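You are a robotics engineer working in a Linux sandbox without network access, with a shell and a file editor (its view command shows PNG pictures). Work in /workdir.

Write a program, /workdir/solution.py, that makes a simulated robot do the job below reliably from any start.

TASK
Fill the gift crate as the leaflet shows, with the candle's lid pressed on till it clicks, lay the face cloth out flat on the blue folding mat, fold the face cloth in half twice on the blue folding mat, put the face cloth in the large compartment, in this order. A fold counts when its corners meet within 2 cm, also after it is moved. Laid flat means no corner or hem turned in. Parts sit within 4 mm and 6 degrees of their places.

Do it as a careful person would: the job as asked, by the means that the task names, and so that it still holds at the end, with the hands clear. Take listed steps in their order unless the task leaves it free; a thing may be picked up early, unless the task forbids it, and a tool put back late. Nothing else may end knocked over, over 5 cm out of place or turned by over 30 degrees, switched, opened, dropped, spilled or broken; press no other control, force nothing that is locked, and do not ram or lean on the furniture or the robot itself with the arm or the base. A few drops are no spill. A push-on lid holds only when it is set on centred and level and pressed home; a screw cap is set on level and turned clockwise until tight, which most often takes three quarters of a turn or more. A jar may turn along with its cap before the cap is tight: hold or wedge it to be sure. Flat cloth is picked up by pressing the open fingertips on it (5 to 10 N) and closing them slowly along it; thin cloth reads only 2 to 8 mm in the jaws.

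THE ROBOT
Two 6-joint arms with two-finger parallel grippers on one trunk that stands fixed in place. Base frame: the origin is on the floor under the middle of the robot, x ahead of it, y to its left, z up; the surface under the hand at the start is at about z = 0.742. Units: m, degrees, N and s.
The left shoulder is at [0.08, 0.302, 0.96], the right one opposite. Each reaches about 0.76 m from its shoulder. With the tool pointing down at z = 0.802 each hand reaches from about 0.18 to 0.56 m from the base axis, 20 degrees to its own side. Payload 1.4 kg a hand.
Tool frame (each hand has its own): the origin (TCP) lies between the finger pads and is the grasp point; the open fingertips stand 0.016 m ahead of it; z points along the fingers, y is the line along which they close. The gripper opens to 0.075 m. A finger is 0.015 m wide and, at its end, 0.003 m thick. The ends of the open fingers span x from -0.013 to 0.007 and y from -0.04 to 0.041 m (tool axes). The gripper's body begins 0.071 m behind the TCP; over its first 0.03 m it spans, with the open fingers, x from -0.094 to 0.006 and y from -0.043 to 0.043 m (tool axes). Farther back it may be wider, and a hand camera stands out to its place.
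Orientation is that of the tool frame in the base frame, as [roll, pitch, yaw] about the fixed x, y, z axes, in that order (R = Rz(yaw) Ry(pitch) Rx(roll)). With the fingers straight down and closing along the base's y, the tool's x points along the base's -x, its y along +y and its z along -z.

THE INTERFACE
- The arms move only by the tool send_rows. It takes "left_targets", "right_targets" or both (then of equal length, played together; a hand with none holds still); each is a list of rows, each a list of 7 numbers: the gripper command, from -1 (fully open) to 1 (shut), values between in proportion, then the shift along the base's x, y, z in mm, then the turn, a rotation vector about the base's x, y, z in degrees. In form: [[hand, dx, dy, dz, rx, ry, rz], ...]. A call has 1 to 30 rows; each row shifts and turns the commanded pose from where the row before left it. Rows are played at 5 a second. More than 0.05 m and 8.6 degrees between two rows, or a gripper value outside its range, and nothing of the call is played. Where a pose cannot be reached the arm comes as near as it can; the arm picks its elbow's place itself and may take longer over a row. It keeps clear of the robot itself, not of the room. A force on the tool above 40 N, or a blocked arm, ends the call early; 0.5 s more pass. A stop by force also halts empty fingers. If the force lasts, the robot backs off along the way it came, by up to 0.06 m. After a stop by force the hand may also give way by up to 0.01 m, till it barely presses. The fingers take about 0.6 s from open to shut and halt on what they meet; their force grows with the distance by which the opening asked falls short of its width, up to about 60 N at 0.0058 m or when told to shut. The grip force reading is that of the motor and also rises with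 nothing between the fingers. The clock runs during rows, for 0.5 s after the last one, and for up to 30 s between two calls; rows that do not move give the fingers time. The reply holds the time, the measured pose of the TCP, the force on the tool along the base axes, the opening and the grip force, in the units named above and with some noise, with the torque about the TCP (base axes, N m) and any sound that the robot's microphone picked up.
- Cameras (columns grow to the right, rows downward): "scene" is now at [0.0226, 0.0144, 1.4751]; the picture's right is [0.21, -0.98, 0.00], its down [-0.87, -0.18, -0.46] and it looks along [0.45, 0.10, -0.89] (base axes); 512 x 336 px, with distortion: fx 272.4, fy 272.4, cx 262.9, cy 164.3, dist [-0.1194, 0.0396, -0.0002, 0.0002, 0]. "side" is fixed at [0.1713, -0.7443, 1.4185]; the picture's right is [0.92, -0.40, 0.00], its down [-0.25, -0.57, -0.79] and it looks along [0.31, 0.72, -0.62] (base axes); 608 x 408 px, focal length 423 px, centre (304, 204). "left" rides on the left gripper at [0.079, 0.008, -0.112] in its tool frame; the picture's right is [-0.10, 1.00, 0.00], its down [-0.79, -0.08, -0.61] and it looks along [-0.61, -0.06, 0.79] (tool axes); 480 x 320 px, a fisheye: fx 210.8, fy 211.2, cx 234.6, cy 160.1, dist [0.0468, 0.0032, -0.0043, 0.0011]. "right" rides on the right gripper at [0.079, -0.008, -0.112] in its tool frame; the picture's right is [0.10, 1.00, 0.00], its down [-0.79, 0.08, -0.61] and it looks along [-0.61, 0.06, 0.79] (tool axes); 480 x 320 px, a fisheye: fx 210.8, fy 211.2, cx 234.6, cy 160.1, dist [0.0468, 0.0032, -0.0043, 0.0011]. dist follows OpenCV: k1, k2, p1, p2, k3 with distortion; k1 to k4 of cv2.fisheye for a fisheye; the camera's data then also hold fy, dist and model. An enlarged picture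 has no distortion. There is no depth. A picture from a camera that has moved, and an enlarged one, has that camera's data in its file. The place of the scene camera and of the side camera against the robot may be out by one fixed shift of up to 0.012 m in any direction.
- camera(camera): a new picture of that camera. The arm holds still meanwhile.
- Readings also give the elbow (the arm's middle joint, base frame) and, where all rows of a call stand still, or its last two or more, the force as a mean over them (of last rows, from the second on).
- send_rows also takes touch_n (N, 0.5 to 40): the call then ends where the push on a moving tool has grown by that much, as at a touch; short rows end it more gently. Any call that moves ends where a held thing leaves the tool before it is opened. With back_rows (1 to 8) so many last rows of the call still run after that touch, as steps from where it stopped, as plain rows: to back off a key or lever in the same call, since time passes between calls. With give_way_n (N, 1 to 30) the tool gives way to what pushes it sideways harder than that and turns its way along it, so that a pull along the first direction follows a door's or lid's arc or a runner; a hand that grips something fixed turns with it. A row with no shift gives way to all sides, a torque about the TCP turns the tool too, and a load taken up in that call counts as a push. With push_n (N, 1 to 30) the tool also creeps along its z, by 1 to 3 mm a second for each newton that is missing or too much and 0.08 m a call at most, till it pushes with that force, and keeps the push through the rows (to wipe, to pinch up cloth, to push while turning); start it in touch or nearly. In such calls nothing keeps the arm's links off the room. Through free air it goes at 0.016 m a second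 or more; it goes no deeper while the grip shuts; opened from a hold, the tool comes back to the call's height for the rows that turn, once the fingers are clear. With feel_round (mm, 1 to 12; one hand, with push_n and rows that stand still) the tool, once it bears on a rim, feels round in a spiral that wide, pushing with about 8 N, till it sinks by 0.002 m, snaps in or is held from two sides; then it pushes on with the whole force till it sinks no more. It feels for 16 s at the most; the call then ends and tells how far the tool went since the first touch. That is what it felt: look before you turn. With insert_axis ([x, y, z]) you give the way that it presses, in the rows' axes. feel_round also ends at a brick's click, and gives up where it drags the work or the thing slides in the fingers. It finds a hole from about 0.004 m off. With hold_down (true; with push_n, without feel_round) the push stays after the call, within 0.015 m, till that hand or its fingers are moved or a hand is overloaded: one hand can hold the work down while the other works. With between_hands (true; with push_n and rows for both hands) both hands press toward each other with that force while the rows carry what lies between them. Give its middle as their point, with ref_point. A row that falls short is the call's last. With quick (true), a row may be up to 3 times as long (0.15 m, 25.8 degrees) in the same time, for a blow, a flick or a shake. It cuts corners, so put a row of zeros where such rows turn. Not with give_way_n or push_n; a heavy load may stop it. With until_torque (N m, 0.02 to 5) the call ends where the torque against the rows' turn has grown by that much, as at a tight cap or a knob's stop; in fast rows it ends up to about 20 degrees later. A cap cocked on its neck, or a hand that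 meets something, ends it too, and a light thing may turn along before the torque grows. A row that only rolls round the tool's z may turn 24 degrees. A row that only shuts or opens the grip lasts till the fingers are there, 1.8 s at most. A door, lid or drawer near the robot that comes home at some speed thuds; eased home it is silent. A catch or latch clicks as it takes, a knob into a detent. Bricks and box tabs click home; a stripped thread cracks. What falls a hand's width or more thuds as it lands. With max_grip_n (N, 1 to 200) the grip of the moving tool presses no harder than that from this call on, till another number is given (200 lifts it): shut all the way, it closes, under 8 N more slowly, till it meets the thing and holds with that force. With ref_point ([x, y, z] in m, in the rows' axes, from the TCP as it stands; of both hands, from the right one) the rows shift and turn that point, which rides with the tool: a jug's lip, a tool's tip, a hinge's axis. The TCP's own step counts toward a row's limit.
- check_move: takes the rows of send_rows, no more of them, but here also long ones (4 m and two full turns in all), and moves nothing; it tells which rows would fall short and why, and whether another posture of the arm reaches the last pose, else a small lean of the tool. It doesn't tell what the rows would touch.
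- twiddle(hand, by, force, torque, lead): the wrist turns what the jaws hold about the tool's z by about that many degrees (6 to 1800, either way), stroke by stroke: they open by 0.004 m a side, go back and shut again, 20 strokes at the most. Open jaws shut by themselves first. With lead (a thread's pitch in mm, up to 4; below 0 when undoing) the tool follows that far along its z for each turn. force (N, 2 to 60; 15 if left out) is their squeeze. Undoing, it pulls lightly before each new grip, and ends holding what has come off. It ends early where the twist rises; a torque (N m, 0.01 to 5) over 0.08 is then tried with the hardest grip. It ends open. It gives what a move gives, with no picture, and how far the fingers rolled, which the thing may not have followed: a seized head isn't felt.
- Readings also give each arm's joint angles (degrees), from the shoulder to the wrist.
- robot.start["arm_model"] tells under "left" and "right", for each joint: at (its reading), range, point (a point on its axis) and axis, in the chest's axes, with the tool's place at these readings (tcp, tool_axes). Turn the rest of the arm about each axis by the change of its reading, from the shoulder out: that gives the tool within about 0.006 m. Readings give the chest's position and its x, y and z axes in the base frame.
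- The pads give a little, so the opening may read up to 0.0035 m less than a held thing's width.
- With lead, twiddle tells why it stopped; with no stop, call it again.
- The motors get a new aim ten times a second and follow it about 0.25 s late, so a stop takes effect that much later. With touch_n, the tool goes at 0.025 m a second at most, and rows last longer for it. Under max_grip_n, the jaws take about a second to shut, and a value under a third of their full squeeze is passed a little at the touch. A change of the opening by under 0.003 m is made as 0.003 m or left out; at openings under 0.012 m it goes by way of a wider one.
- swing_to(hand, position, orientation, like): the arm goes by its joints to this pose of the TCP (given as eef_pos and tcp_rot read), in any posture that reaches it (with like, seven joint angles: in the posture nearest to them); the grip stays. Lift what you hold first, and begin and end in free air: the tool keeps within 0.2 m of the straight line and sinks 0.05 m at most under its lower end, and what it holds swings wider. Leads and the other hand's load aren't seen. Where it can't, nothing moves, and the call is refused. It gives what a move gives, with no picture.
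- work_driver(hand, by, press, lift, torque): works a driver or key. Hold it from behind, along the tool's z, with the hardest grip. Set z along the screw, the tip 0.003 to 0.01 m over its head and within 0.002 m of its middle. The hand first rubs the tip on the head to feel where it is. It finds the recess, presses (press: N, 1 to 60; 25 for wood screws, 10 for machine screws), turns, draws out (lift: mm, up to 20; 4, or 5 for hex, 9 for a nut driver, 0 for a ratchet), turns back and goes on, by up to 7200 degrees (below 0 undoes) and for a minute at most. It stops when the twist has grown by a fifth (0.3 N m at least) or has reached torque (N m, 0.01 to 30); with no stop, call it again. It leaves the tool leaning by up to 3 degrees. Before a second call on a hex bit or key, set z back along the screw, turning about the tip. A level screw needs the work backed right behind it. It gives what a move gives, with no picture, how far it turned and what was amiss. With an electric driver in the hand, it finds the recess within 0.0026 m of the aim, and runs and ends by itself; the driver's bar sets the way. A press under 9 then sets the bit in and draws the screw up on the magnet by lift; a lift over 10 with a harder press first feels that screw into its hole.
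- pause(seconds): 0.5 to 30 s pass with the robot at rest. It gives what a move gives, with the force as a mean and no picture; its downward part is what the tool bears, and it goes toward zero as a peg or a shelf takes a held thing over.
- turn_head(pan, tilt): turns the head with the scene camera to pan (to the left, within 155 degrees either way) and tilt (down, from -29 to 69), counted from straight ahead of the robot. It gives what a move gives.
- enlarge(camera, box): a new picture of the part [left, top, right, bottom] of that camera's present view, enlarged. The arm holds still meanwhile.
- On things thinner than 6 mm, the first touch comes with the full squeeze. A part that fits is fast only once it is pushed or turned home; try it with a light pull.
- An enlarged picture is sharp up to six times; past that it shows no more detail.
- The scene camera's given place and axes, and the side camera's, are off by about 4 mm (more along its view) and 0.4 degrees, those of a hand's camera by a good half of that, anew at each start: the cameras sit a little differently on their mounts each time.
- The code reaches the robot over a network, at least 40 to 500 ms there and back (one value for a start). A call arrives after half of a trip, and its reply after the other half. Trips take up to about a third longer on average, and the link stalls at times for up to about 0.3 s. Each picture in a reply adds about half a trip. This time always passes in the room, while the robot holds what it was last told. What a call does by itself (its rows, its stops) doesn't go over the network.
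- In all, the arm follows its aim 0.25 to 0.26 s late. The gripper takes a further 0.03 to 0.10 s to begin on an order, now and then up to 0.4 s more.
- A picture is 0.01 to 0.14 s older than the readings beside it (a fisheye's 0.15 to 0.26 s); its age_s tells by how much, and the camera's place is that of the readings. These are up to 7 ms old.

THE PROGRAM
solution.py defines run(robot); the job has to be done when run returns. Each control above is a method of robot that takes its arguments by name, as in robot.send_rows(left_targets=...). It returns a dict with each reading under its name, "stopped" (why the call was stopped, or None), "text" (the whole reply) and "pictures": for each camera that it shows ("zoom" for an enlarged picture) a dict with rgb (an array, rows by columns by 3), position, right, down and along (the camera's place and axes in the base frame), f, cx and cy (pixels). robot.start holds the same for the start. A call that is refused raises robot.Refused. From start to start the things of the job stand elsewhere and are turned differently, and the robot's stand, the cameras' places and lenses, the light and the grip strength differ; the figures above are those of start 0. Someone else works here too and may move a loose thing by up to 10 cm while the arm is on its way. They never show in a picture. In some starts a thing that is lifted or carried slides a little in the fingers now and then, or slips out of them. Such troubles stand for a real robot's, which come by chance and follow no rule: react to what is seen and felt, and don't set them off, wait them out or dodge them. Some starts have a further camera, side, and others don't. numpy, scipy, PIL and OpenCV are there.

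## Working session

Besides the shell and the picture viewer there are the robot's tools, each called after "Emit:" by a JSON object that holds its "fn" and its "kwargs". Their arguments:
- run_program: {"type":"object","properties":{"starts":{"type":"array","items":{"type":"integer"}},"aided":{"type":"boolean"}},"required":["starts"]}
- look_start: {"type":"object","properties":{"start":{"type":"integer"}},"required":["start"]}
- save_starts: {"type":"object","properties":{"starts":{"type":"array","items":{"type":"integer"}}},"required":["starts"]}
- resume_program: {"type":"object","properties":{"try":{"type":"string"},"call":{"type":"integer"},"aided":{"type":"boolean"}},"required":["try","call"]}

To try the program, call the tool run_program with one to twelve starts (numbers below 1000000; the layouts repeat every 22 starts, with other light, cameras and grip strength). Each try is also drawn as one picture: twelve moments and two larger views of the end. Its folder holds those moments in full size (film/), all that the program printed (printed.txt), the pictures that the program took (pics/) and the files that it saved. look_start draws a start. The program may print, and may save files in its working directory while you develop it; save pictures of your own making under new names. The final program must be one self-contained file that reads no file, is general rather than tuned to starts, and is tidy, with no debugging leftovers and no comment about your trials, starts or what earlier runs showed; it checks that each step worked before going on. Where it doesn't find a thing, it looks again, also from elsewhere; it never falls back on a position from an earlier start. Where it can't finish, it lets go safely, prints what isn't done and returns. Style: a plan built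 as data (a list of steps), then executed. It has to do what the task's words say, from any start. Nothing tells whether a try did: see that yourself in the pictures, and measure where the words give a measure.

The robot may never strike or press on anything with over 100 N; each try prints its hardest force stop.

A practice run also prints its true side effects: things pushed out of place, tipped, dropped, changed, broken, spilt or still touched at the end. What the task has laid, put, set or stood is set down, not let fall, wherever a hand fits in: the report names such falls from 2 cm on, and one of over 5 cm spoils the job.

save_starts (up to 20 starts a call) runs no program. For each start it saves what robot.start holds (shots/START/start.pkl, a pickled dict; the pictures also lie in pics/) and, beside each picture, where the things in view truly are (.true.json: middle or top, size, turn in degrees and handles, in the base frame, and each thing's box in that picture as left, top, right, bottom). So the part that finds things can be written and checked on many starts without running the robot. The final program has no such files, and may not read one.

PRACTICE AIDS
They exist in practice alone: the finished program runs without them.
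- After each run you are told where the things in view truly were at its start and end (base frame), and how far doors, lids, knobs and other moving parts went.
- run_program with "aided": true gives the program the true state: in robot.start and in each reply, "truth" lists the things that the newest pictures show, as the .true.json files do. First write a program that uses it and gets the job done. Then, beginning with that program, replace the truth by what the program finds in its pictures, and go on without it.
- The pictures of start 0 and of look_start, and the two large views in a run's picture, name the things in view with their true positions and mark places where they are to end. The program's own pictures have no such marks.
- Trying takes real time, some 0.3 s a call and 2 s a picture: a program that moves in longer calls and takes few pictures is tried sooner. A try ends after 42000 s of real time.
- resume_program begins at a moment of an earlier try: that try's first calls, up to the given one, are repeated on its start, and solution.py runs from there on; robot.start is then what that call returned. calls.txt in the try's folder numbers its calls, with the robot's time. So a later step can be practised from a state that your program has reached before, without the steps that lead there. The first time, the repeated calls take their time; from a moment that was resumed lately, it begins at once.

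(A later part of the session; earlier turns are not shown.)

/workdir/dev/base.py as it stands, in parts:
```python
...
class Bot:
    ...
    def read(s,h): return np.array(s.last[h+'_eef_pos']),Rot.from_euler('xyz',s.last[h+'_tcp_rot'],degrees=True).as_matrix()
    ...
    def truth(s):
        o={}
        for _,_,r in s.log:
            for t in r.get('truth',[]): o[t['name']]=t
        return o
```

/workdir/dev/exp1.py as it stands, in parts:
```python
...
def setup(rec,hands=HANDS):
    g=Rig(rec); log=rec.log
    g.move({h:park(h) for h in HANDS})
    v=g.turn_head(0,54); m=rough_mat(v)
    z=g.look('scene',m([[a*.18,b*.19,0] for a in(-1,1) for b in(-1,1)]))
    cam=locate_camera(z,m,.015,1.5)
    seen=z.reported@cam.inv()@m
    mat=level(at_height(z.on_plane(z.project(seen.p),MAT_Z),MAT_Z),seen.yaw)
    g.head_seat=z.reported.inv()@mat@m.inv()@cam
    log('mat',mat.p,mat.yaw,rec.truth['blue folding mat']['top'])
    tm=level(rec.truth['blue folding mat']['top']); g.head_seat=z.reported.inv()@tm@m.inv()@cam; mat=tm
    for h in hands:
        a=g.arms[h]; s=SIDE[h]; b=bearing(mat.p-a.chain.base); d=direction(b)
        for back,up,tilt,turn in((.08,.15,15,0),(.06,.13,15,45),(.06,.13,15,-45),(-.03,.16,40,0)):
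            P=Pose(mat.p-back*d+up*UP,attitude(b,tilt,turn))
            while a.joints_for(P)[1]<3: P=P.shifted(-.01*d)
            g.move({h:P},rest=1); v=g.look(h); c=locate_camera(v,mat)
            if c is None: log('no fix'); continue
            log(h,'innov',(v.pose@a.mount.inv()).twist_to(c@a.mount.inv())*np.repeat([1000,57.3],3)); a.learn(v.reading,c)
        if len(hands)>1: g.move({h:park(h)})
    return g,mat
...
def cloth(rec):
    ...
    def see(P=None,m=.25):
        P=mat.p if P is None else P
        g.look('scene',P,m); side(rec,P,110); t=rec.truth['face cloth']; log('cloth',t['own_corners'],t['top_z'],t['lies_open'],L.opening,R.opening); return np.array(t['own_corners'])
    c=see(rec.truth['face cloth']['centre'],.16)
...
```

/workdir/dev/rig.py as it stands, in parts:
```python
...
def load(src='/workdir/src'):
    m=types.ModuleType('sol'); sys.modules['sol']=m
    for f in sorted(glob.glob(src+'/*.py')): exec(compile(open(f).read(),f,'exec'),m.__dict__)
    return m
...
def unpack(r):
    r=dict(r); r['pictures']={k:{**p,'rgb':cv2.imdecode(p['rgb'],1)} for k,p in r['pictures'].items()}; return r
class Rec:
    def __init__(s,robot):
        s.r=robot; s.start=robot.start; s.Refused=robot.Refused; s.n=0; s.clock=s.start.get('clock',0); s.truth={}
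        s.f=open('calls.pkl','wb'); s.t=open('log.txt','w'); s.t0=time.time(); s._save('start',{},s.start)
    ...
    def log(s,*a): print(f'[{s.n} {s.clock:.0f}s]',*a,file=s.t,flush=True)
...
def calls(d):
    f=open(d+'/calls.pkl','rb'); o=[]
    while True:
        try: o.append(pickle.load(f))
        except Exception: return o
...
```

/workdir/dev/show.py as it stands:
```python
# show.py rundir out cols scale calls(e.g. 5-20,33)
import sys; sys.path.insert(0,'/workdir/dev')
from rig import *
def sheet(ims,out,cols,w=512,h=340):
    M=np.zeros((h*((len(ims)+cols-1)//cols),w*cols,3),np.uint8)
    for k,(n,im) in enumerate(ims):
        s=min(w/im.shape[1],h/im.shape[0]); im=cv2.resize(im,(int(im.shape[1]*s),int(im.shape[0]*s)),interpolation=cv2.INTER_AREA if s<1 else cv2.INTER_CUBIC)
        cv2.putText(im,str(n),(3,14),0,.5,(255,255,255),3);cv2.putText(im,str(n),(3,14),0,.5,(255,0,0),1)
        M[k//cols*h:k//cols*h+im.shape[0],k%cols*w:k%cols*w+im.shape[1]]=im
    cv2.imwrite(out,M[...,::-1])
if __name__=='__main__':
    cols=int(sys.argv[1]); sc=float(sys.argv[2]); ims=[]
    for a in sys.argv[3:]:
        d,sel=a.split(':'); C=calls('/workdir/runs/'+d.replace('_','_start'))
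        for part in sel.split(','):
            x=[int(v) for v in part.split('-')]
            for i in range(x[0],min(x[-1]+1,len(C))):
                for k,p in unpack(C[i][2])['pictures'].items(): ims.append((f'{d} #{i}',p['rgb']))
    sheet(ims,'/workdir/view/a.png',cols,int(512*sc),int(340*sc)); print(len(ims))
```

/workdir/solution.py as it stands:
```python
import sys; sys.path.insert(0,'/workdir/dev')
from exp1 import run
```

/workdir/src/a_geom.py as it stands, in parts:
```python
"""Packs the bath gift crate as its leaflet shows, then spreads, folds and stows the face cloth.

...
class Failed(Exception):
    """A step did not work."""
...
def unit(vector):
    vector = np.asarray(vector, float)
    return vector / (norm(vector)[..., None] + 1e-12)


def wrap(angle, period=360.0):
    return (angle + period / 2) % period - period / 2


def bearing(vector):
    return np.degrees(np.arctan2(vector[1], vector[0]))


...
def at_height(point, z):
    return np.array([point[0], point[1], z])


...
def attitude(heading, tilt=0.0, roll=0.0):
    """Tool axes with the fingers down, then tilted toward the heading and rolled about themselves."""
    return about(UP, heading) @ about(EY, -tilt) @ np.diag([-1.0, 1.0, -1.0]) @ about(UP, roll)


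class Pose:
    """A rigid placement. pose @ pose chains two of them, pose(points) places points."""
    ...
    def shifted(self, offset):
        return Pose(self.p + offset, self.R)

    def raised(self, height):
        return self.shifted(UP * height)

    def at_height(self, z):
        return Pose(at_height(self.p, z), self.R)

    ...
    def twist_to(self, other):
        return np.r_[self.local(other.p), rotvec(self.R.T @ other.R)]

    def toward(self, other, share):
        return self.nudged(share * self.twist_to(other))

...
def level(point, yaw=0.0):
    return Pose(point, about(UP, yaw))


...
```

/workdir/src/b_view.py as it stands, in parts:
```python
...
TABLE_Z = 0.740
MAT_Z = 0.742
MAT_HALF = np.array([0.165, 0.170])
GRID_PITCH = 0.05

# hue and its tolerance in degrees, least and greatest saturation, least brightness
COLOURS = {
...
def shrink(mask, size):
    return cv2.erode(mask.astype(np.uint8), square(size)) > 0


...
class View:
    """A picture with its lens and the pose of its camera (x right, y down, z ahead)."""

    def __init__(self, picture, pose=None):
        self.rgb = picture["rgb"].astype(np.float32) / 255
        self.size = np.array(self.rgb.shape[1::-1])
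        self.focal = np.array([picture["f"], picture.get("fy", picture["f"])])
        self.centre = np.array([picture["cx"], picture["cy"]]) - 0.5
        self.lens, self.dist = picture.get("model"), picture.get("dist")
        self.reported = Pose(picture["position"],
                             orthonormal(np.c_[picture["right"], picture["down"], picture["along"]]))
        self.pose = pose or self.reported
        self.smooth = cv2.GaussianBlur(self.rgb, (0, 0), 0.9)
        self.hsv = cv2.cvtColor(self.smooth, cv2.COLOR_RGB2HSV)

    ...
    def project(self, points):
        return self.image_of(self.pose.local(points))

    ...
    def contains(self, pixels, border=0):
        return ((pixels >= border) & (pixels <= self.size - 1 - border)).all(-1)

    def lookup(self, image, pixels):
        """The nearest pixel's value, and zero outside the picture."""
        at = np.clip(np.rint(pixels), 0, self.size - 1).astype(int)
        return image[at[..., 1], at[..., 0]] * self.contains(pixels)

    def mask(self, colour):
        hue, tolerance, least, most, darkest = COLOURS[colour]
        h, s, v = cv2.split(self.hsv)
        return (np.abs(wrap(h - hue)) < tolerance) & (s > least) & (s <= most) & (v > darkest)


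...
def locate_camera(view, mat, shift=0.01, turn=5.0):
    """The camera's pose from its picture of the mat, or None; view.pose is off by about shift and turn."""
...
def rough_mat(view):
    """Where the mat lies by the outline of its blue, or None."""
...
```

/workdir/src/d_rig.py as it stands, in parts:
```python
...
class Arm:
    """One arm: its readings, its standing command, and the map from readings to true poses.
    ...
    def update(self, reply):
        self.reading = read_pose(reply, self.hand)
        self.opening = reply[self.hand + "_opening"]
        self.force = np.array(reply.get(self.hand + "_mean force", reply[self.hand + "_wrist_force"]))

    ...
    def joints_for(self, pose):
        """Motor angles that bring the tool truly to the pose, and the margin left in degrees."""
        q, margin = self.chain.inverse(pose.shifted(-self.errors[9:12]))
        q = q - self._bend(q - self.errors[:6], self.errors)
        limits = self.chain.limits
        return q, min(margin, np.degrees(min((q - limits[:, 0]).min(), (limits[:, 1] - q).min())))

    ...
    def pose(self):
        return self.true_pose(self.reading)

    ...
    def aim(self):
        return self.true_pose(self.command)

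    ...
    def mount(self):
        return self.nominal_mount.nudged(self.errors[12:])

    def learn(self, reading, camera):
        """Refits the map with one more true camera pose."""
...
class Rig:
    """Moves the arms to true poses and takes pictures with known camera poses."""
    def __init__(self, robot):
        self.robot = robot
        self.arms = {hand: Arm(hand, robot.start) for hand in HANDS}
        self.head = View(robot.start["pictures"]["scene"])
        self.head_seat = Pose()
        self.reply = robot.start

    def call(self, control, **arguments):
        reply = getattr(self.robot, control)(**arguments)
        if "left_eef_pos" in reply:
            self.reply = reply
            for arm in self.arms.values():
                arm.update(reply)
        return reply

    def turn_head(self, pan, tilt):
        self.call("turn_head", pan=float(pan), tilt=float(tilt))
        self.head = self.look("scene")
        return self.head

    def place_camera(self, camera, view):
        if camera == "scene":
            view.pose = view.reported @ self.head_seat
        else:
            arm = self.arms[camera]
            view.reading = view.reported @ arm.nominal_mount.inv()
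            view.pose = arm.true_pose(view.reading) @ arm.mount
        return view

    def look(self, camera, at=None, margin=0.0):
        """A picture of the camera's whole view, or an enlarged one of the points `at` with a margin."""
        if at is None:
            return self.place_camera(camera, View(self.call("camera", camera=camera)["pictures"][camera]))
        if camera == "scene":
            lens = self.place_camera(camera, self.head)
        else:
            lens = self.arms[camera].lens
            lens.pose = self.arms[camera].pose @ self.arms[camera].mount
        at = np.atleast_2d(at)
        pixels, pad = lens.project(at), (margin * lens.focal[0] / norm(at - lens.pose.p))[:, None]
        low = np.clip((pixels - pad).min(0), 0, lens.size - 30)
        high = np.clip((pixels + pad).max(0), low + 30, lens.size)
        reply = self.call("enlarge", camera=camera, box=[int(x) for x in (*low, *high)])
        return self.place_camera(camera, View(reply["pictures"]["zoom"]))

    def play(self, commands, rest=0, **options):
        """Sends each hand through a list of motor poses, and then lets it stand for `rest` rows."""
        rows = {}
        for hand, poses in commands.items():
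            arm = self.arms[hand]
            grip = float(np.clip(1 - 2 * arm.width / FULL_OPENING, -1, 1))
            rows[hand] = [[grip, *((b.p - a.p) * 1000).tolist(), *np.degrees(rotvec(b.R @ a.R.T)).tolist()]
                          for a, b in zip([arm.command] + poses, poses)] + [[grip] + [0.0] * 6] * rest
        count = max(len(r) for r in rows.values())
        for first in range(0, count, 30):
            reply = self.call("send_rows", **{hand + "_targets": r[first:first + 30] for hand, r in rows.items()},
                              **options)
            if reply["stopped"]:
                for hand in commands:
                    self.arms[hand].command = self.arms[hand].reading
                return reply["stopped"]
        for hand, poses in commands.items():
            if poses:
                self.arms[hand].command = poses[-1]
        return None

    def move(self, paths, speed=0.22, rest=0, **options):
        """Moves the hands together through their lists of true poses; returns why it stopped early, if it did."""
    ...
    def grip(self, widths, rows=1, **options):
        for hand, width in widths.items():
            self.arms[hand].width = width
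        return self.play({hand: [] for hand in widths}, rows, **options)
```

View /workdir/view/b.png

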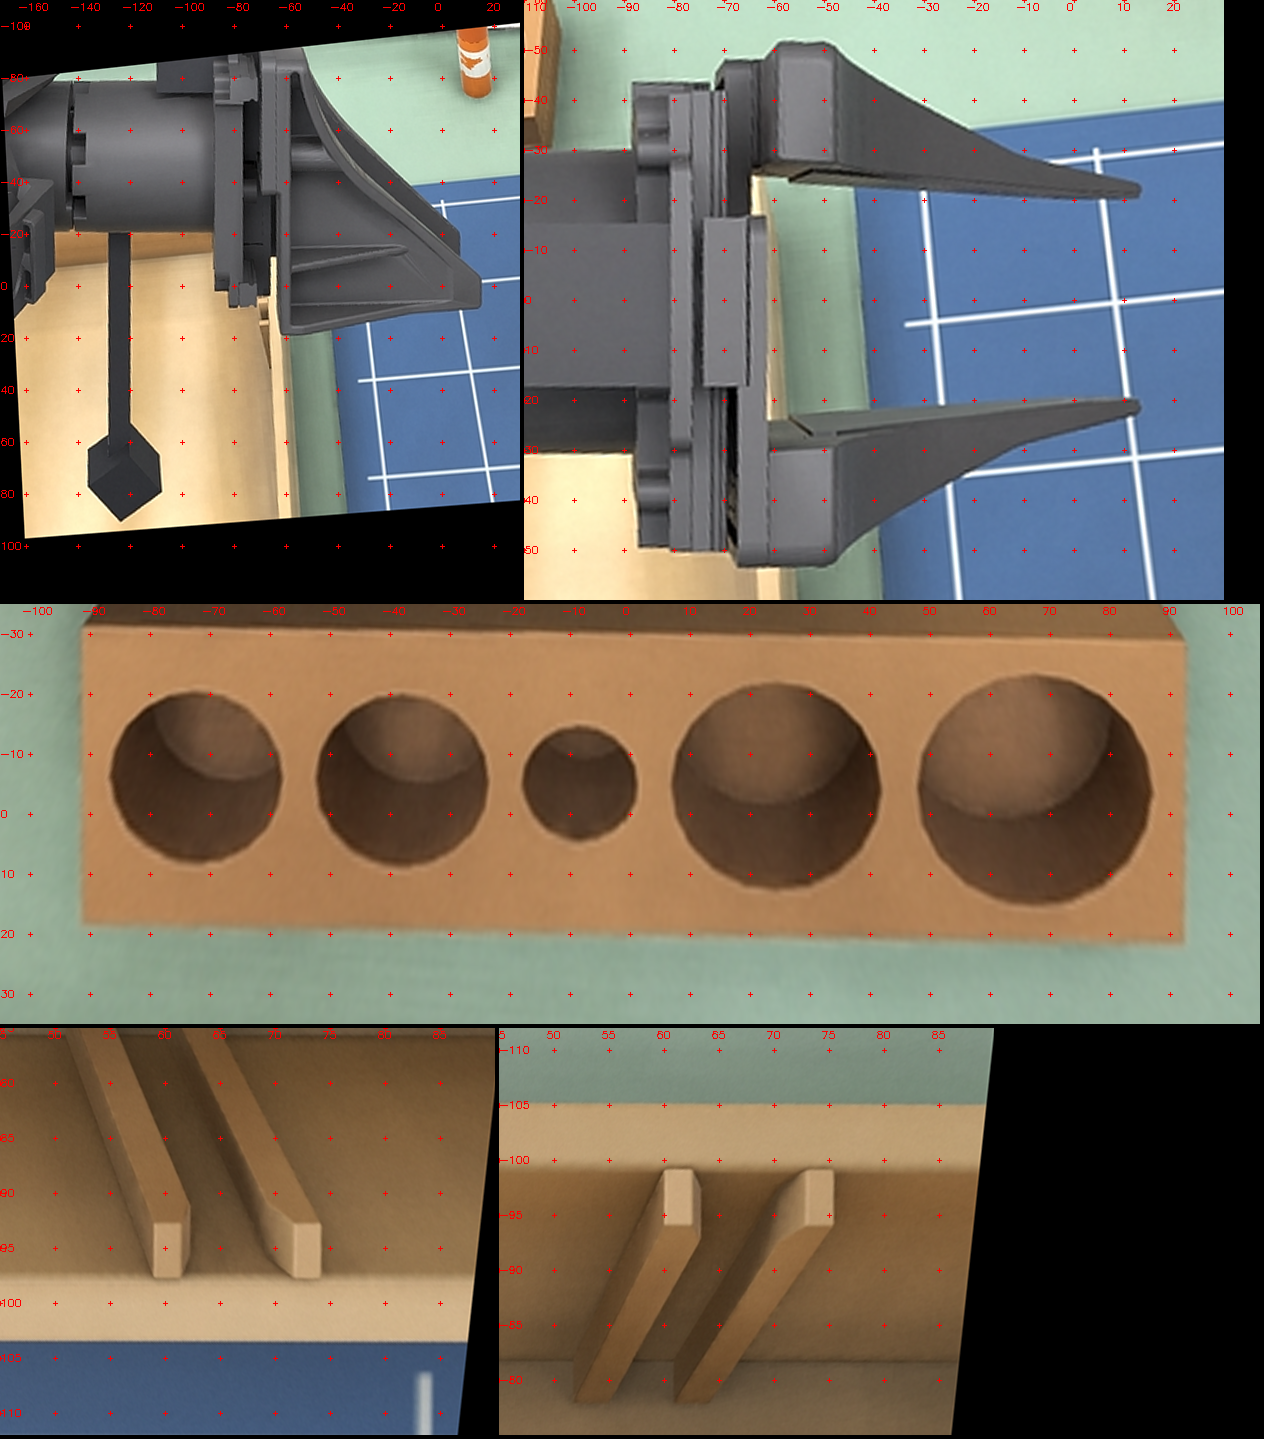

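View /workdir/view/a.png

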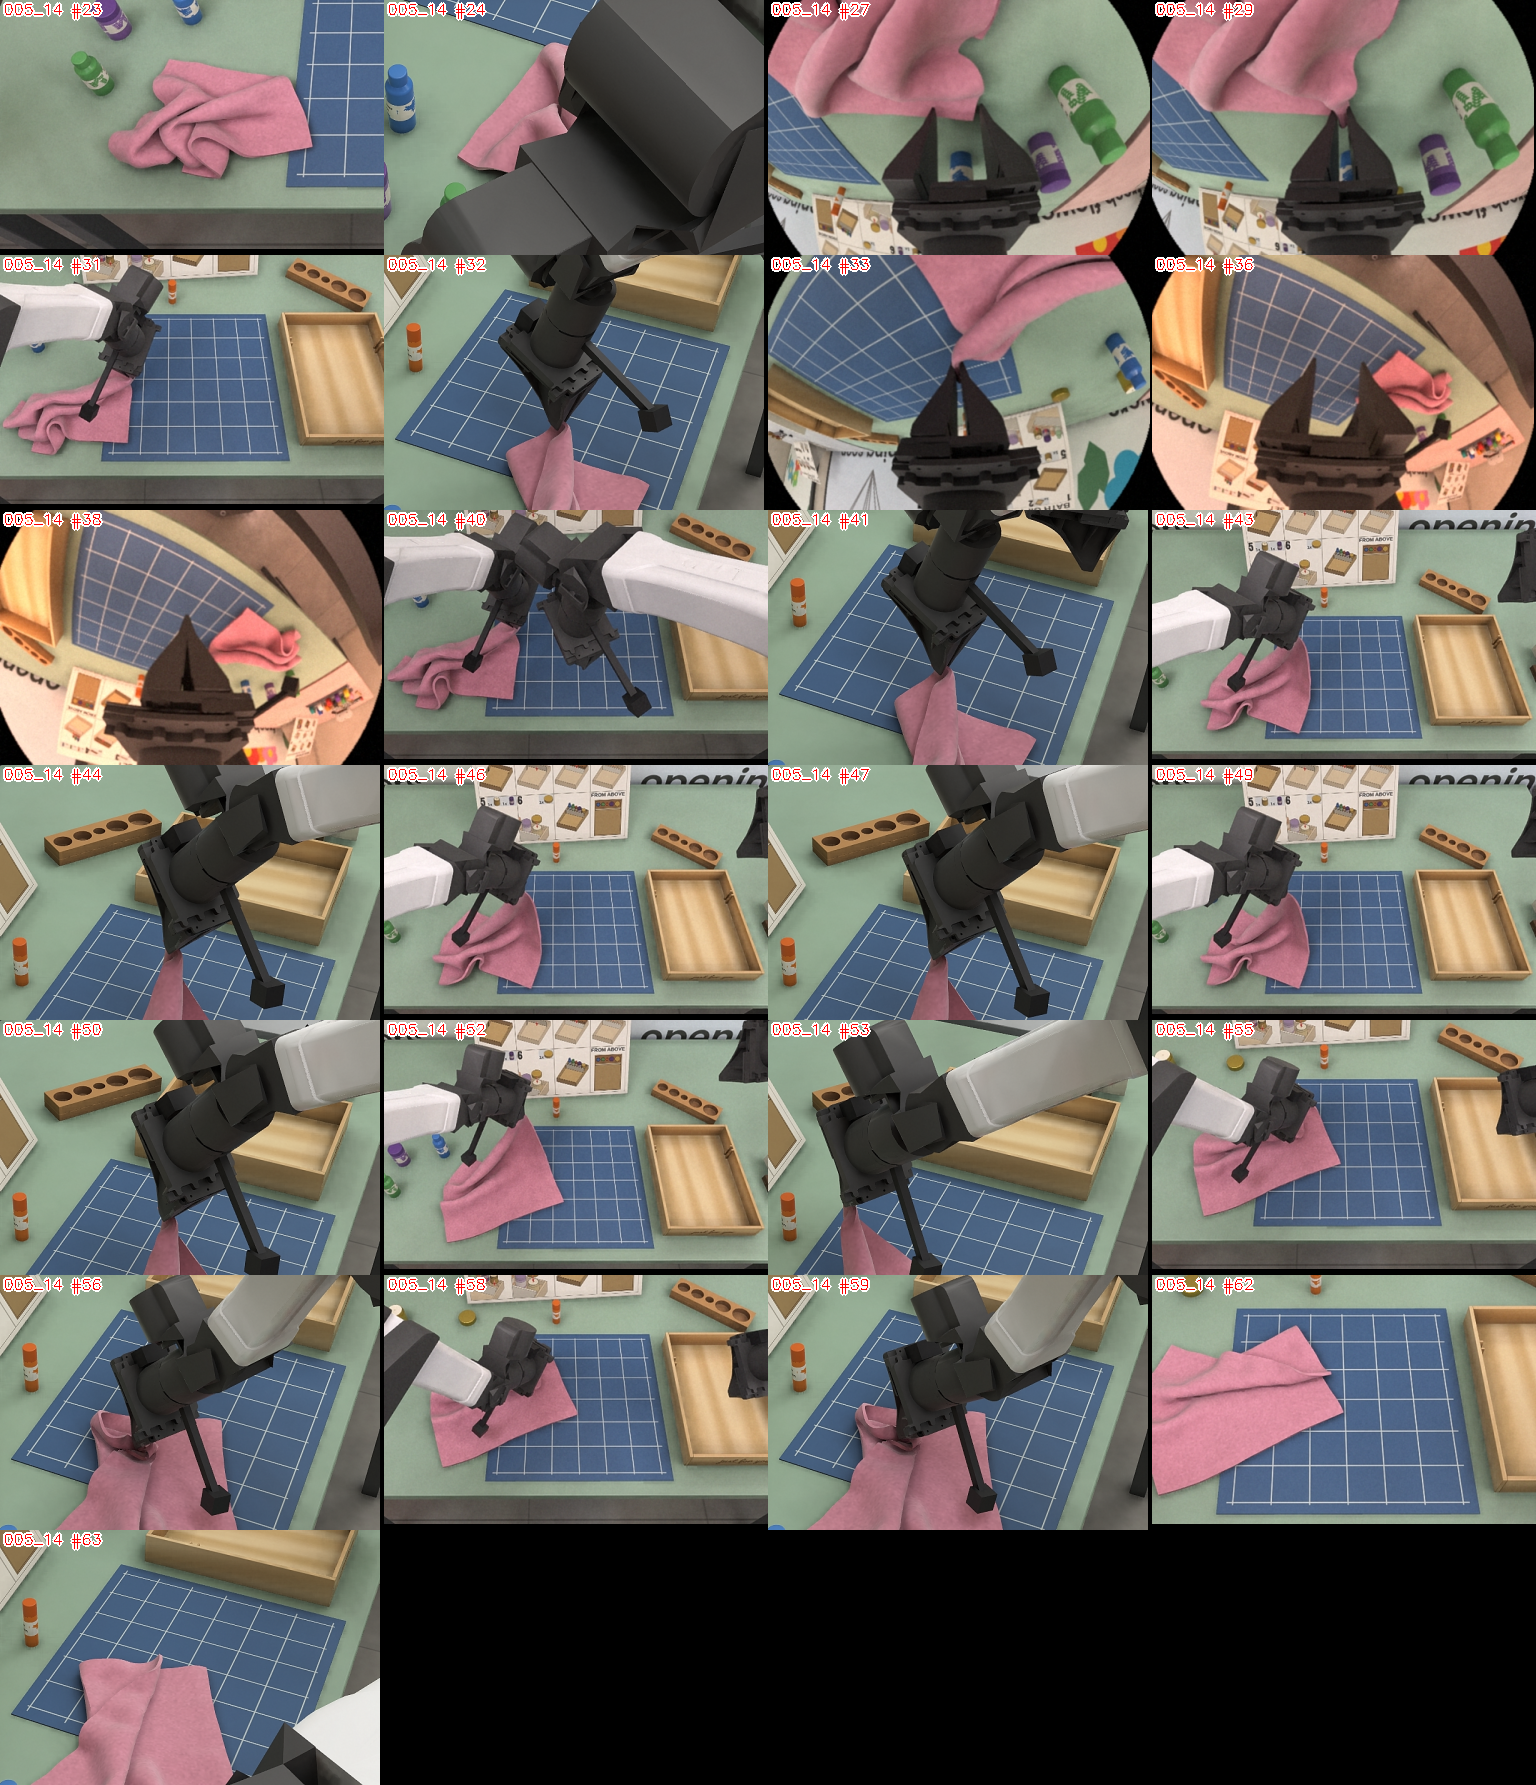

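```bash
cd /workdir
python3 - <<'E'
import sys; sys.path.insert(0,'dev')
from exp1 import *
from show import sheet
ims=[]
for s in range(0,24):
    st=pickle.load(open(f'shots/{s}/start.pkl','rb'))
    for h in HANDS: ims.append((f'{s}{h[0]}',st['pictures'][h]['rgb']))
C=calls('runs/005_start14')
for i in (6,8,10,12,15,17,19,21): ims.append((i,list(unpack(C[i][2])['pictures'].values())[0]['rgb']))
sheet(ims,'view/a.png',8,180,120)
# leaflet top view
im=cv2.imread('runs/003_start3/pics/008_zoom.png')
src=np.float32([[1225-768,606-499],[1426-768,607-499],[1405-768,862-499],[1210-768,861-499]])/1.5-.17
H=cv2.getPerspectiveTransform(src,np.float32([[0,0],[204,0],[204,274],[0,274]])*4+20)
w=cv2.warpPerspective(im,H,(860,420),flags=cv2.INTER_CUBIC)
col=w[:,20+4*45-3:20+4*45+3].mean((1,2))
print([(137-(i-20)/4,int(col[i])) for i in range(1,419) if col[i]<col[i-1] and col[i]<=col[i+1] and col[i]<100])
hsv=cv2.cvtColor(w,cv2.COLOR_BGR2HSV); m=(abs(hsv[...,0].astype(int)-133)<10)&(hsv[...,1]>80); print(137-(np.argwhere(m).mean(0)[0]-20)/4,(np.argwhere(m).mean(0)[1]-20)/4-102)
E
```

```text
[(137.0, 64), (130.25, 54), (96.25, 99), (77.75, 73), (70.0, 81), (62.5, 72)]
103.36309069313651 24.418936116060053
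```

View /workdir/view/a.png

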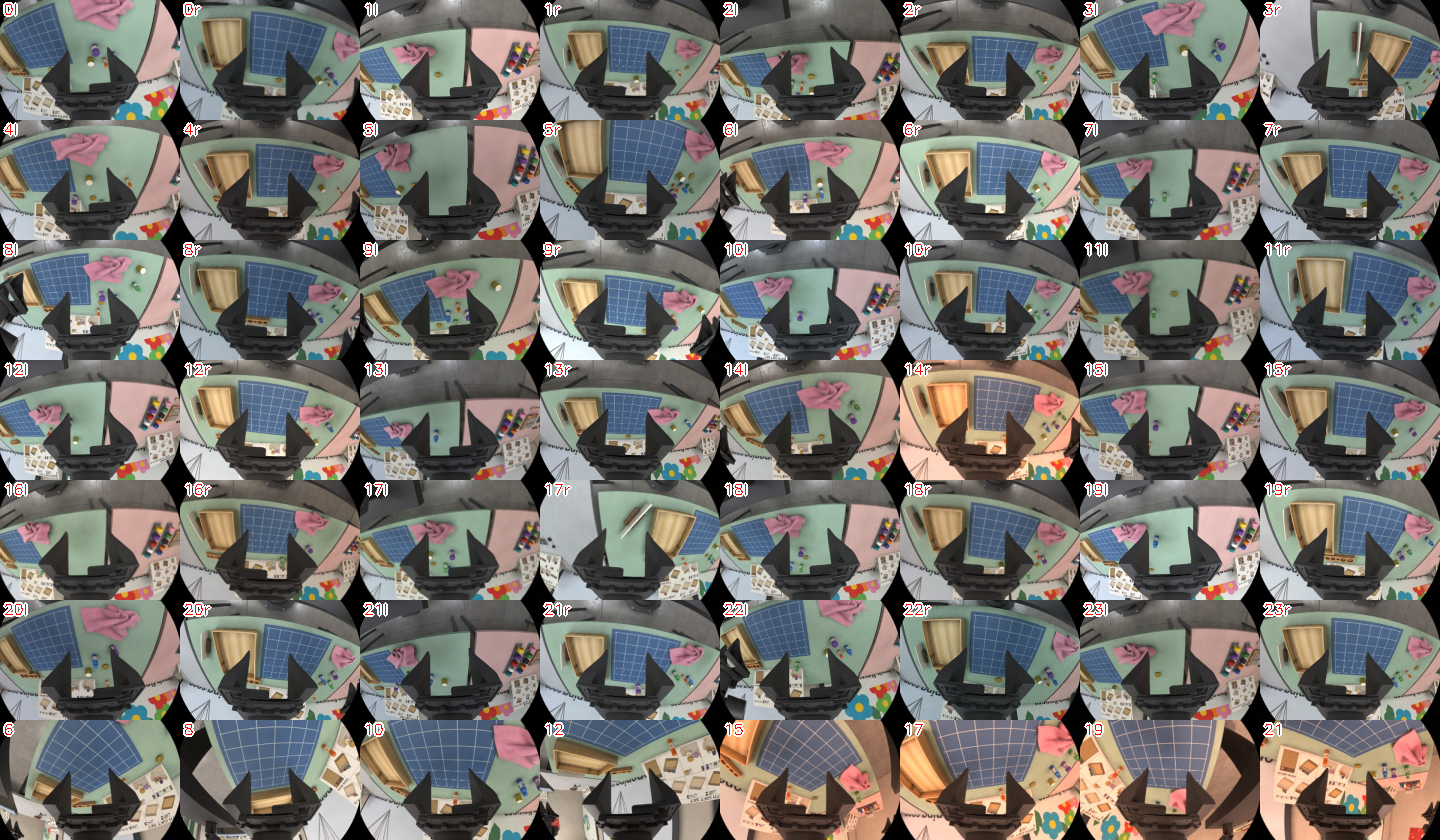

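```bash
cd /workdir
python3 - <<'E'
s=open('src/b_view.py').read()
s=s.replace('''    def __init__(self, picture, pose=None):
        self.rgb = picture["rgb"].astype(np.float32) / 255
''','''    def __init__(self, picture, gains=1.0):
        self.rgb = picture["rgb"].astype(np.float32) / 255
''').replace('''        self.pose = pose or self.reported
''','''        self.pose = self.reported
        self.tint(gains)

    def tint(self, gains):
        self.rgb = self.rgb * np.float32(gains)
''').replace('''    def mask(self, colour):''','''    def white_balance(self, table_points):
        """Gains that turn the commonest colour at these points into the table's green."""
        pixels = self.project(table_points)
        at = np.rint(pixels[self.contains(pixels)]).astype(int)
        colours = self.smooth[at[:, 1], at[:, 0]]
        logs = np.log(TABLE_GREEN / colours[colours.min(1) > 0.2])
        logs -= logs.mean(1, keepdims=True)
        alike = max(cKDTree(logs).query_ball_point(logs, 0.03), key=len)
        return np.exp(np.median(logs[alike], 0))

    def mask(self, colour):''').replace('''GRID_PITCH = 0.05
''','''GRID_PITCH = 0.05
TABLE_GREEN = np.array([0.83, 1.0, 0.87])
''')
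open('src/b_view.py','w').write(s)
s=open('src/d_rig.py').read()
s=s.replace('''        self.reply = robot.start
''','''        self.reply = robot.start
        self.gains = dict.fromkeys(("scene",) + HANDS, 1.0)
''').replace('''["pictures"][camera]))''','''["pictures"][camera], self.gains[camera]))''').replace('''View(reply["pictures"]["zoom"])''','''View(reply["pictures"]["zoom"], self.gains[camera])''')
s=s.replace('''    def place_camera(''','''    def balance(self, camera, view, table_points):
        gains = view.white_balance(table_points)
        view.tint(gains)
        self.gains[camera] = self.gains[camera] * gains

    def place_camera(''')
s=s.replace('''            if reply["stopped"]:
                for hand in commands:
                    self.arms[hand].command = self.arms[hand].reading
                return reply["stopped"]''','''            if reply["stopped"] or "out of reach" in reply["text"]:
                for hand in commands:
                    self.arms[hand].command = self.arms[hand].reading
                return reply["stopped"] or "out of reach"''')
open('src/d_rig.py','w').write(s)
E
cat > dev/exp2.py <<'E'
from rig import *
S=load(); globals().update({k:v for k,v in S.__dict__.items() if not k.startswith('__')})
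def park(h): return Pose([.26,.50*SIDE[h],.95],attitude(0,10))
def setup(rec,survey=True):
    g=Rig(rec); log=rec.log; T=rec.truth
    g.move({h:park(h) for h in HANDS})
    v=g.turn_head(0,54)
    zone=np.array([[x,y,TABLE_Z] for x in np.arange(.3,.8,.02) for y in np.arange(-.55,.55,.02)])
    g.balance('scene',v,zone); free=zone[v.lookup(shrink(v.mask('table'),5),v.project(zone))]
    m=rough_mat(v)
    z=g.look('scene',m([[a*.18,b*.19,0] for a in(-1,1) for b in(-1,1)]))
    cam=locate_camera(z,m,.015,1.5)
    mat=level(T['blue folding mat']['top']); g.head_seat=z.reported.inv()@mat@m.inv()@cam
    if survey:
        for y in(.38,0,-.38): g.look('scene',mat([[.12,y+.2,0],[.12,y-.2,0],[.36,y,0.03],[-.15,y,0]]))
        for n in T:
            if n.split()[-1] in('bottle','stick','jar','candle','lid'): g.look('scene',T[n]['centre'],.06)
            if n.split()[-1] in('insert','divider'): g.look('scene',T[n]['centre'],.11)
        g.look('scene',mat([[a*.15,-.295+b*.12,0.02] for a in(-1,1) for b in(-1,1)]))
    for i,(dx,dy,up,hd,tilt) in enumerate(((-.02,.16,.14,40,10),(.06,.16,.08,0,25),(.11,.16,.10,35,35),(0,.15,.08,95,15),(-.09,.15,.07,40,25))):
        P={}
        for h in HANDS:
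            P[h]=Pose(mat([dx,dy*SIDE[h],up]),attitude(-hd*SIDE[h],tilt))
            P[h].p[2]=max(P[h].p[2],.86)
            for _ in range(20):
                if g.arms[h].joints_for(P[h])[1]<3: P[h]=P[h].shifted(-.01*EX)
        g.move(P,rest=2)
        for h in HANDS:
            a=g.arms[h]; v=g.look(h)
            if i==0: g.balance(h,v,free)
            c=locate_camera(v,mat)
            if c is None: log('no fix',h); continue
            log(h,'innov',(v.pose@a.mount.inv()).twist_to(c@a.mount.inv())*np.repeat([1000,57.3],3)); a.learn(v.reading,c)
            if i==0: g.look(h,a.pose([[0,.045,.02],[0,-.045,.02],[0,.045,-.02],[0,-.045,-.02]]),.005)
    return g,mat
TIP=np.array([.004,0,.0145])
def tipdown(a,p,heading,tilt0=20,zs=(-.005,.05)):
    rad=bearing(p-a.chain.base); best=None
    for hd in heading+np.array([0,10,20,30,40,50,60])*np.sign(wrap(rad-heading)):
      for tilt in range(tilt0,46 if p[2]<.8 else 75,5):
        R=attitude(hd,tilt); P=Pose(p-R@TIP,R)
        if min(a.joints_for(P.raised(z))[1] for z in zs)>2: return P
    raise Failed('reach %s'%p)
def pinch(g,rec,targets,width=.04,force=8):
    for h in targets: g.arms[h].width=width
    g.move({h:[P.raised(.06),P.raised(.02)] for h,P in targets.items()})
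    g.move({h:P.raised(0) for h,P in targets.items()},speed=.06,rest=2)
    for _ in range(3):
        need={h:force-g.arms[h].force[2] for h in targets}
        if max(abs(x) for x in need.values())<2.5: break
        g.move({h:g.arms[h].aim.raised(-np.clip(need[h]/2200,-.003,.004)) for h in targets},rest=2)
    for h in targets: a=g.arms[h]; rec.log(h,'pressed',((a.pose.p-targets[h].p)*1000).round(1),a.force)
    rows=[[float(x),0,0,.01*(-1)**i,0,0,0] for i,x in enumerate(np.r_[np.linspace(1-2*width/.075,1,7)[1:],1,1])]
    g.call('send_rows',**{h+'_targets':rows for h in targets})
    for h in targets: a=g.arms[h]; a.width=0; rec.log(h,'shut',a.opening,a.force)
    h=list(targets)[0]; g.look(h,g.arms[h].pose(TIP),.06)
def side(rec,P,hw=70):
    v=View(rec.start['pictures']['side']); u=v.project(np.array(P,float)); u=np.clip(u,[hw,hw*.67],v.size-[hw,hw*.67])
    rec.enlarge(camera='side',box=[int(x) for x in(u[0]-hw,u[1]-hw*.67,u[0]+hw,u[1]+hw*.67)])
VAR={2:(.04,.015),6:(.04,.03),15:(.03,.01),20:(.03,.02),18:(.05,.02),4:(.025,.018),12:(.04,.008),7:(.04,.022)}
@guarded
def run(rec):
    W,IN=VAR[int(os.getcwd().split('start')[-1])%22]
    g,mat=setup(rec); log=rec.log; L,R=g.arms['left'],g.arms['right']; x,y=mat.p[:2]; A=g.arms
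    def see(tag,P=None,m=.2):
        P=mat.p if P is None else P
        g.look('scene',P,m); t=rec.truth['face cloth']; log('CLOTH',tag,((np.array(t['own_corners'])-mat.p)*1000).round().astype(int).tolist(),t['top_z'],t['lies_open'],L.opening,R.opening); return np.array(t['own_corners'])
    def clear(hs=HANDS,w=.03):
        g.grip({h:w for h in hs}); g.move({h:A[h].aim.raised(.03) for h in hs},speed=.1); g.move({h:[A[h].aim.raised(.05),Pose([.36,y+.3*SIDE[h],.90],attitude(-45*SIDE[h],15))] for h in hs})
    c=see('start',rec.truth['face cloth']['centre'],.16); cen=np.array(rec.truth['face cloth']['centre'])
    g.move({'right':park('right')})
    d=unit(at_height(cen-c[2],0)); P=tipdown(L,at_height(c[2]+IN*1.4*d,MAT_Z),wrap(bearing(d)+90+30,180)-30)
    pinch(g,rec,{'left':P},W)
    Q=tipdown(L,mat([-.02,.0,.03]),-30); Q2=tipdown(L,mat([.04,-.13,.012]),-30)
    g.move({'left':[P.raised(.025),Q,Q2]},speed=.15); clear(['left']); c=see('dragged')
    cen=np.array(rec.truth['face cloth']['centre'])
    def edge(cl,cr,cen):
        e=unit(at_height(cl-cr,0)); n=np.cross(UP,e); n*=np.sign(n@(cen-cr))
        return {'left':tipdown(L,at_height(cl-.015*e+IN*n,MAT_Z),bearing(-e),25),'right':tipdown(R,at_height(cr+.015*e+IN*n,MAT_Z),bearing(e),25)}
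    pinch(g,rec,edge(c[3],c[2],cen),W)
    both=lambda dx,z,w:{h:tipdown(A[h],mat([dx,SIDE[h]*w/2,z]),-SIDE[h]*90,25,(0,)) for h in HANDS}
    def path(pts,**k):
        Q=[both(*p) for p in pts]; return g.move({h:[q[h] for q in Q] for h in HANDS},**k)
    g.move({h:A[h].aim.raised(.05) for h in HANDS})
    path([(-.10,.29,.225)],rest=2);see('hang',[x-.1,y,.88]); log(L.force,R.force)
    path([(-.15,.28,.225),(-.13,.22,.225),(-.02,.09,.225),(.07,.025,.225),(.10,.008,.225)],speed=.13); see('laid'); clear(); c=see('flat')
    cen=c.mean(0)
    E=edge(c[3],c[2],cen); pinch(g,rec,E,W)
    F=edge(c[0],c[1],cen)
    arc=lambda a,b,H:[a.toward(b,s).raised(z*H) for s,z in((.04,.3),(.2,.75),(.5,1),(.8,.65),(.97,.25))]+[b.raised(.012)]
    g.move({h:arc(E[h],F[h],.10) for h in HANDS},speed=.12); see('over'); g.look('left'); clear(); c=see('fold1')
    a,b=(c[1]+c[2])/2,(c[0]+c[3])/2; e=unit(at_height(b-a,0)); n=np.cross(e,UP)
    P=tipdown(L,at_height(b+.063*n-IN*e,MAT_Z),bearing(n)); Q=tipdown(L,at_height(a+.063*n+IN*e,MAT_Z+.006),bearing(n))
    pinch(g,rec,{'left':P},W); g.move({'left':arc(P,Q,.10)},speed=.12); see('over2'); g.look('left'); clear(['left']); c=see('fold2')
    P=tipdown(R,at_height(c.mean(0)+.06*n+(IN+.003)*e,MAT_Z),bearing(n))
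    pinch(g,rec,{'right':P},W+.01)
    t=lambda dy,z:tipdown(R,mat([-.035,-.295+dy,z]),0)
    g.move({'right':[P.shifted([0,.02,.06]),P.shifted([0,.04,.19]),t(.06,.19)]},speed=.12); see('carry',mat([0,-.25,.05]))
    g.move({'right':[t(.055,.12),t(0,.05),t(-.045,.022)]},speed=.1); g.look('right'); g.grip({'right':.03}); g.move({'right':[R.aim.raised(.1),park('right')]}); see('end',mat([0,-.295,0]),.15)
E
sed -i 's/exp1/exp2/' solution.py; cd dev; python3 - <<'E'
from exp2 import *
for s in VAR:
    st=pickle.load(open(f'../shots/{s}/start.pkl','rb')); import json
    m=level([t for t in json.load(open(f'../shots/{s}/pics/000_scene.true.json'))['things'] if 'mat' in t['name']][0]['top'])
    A={h:Arm(h,st) for h in HANDS}
    o=[]
    for dx,z,w in [(-.15,.28,.225),(-.02,.09,.225),(.10,.008,.225),(-.14,0,.225)]:
        for h in HANDS:
            P=tipdown(A[h],m([dx,SIDE[h]*w/2,z]),-SIDE[h]*90,25,(0,)); o.append((round(bearing(P.R[:,2])),round(180-P.lean)))
    print(s,o)
E
```

```text
2 [(-90, 25), (90, 25), (-90, 25), (90, 25), (-90, 25), (90, 40), (-90, 25), (90, 25)]
6 [(-90, 25), (90, 25), (-90, 25), (90, 25), (-90, 25), (90, 40), (-90, 25), (90, 25)]
15 [(-90, 25), (90, 25), (-90, 25), (90, 25), (-90, 25), (90, 25), (-90, 25), (90, 25)]
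20 [(-90, 25), (90, 25), (-90, 25), (90, 25), (-90, 25), (90, 25), (-90, 25), (90, 25)]
18 [(-90, 25), (90, 25), (-90, 25), (90, 25), (-90, 25), (90, 25), (-90, 25), (90, 25)]
4 [(-90, 25), (90, 25), (-90, 25), (90, 25), (-90, 25), (90, 25), (-90, 25), (90, 25)]
12 [(-90, 25), (90, 25), (-90, 25), (90, 25), (-90, 25), (90, 25), (-90, 25), (90, 25)]
7 [(-90, 25), (90, 25), (-90, 25), (90, 25), (-90, 35), (90, 25), (-90, 25), (90, 25)]
```

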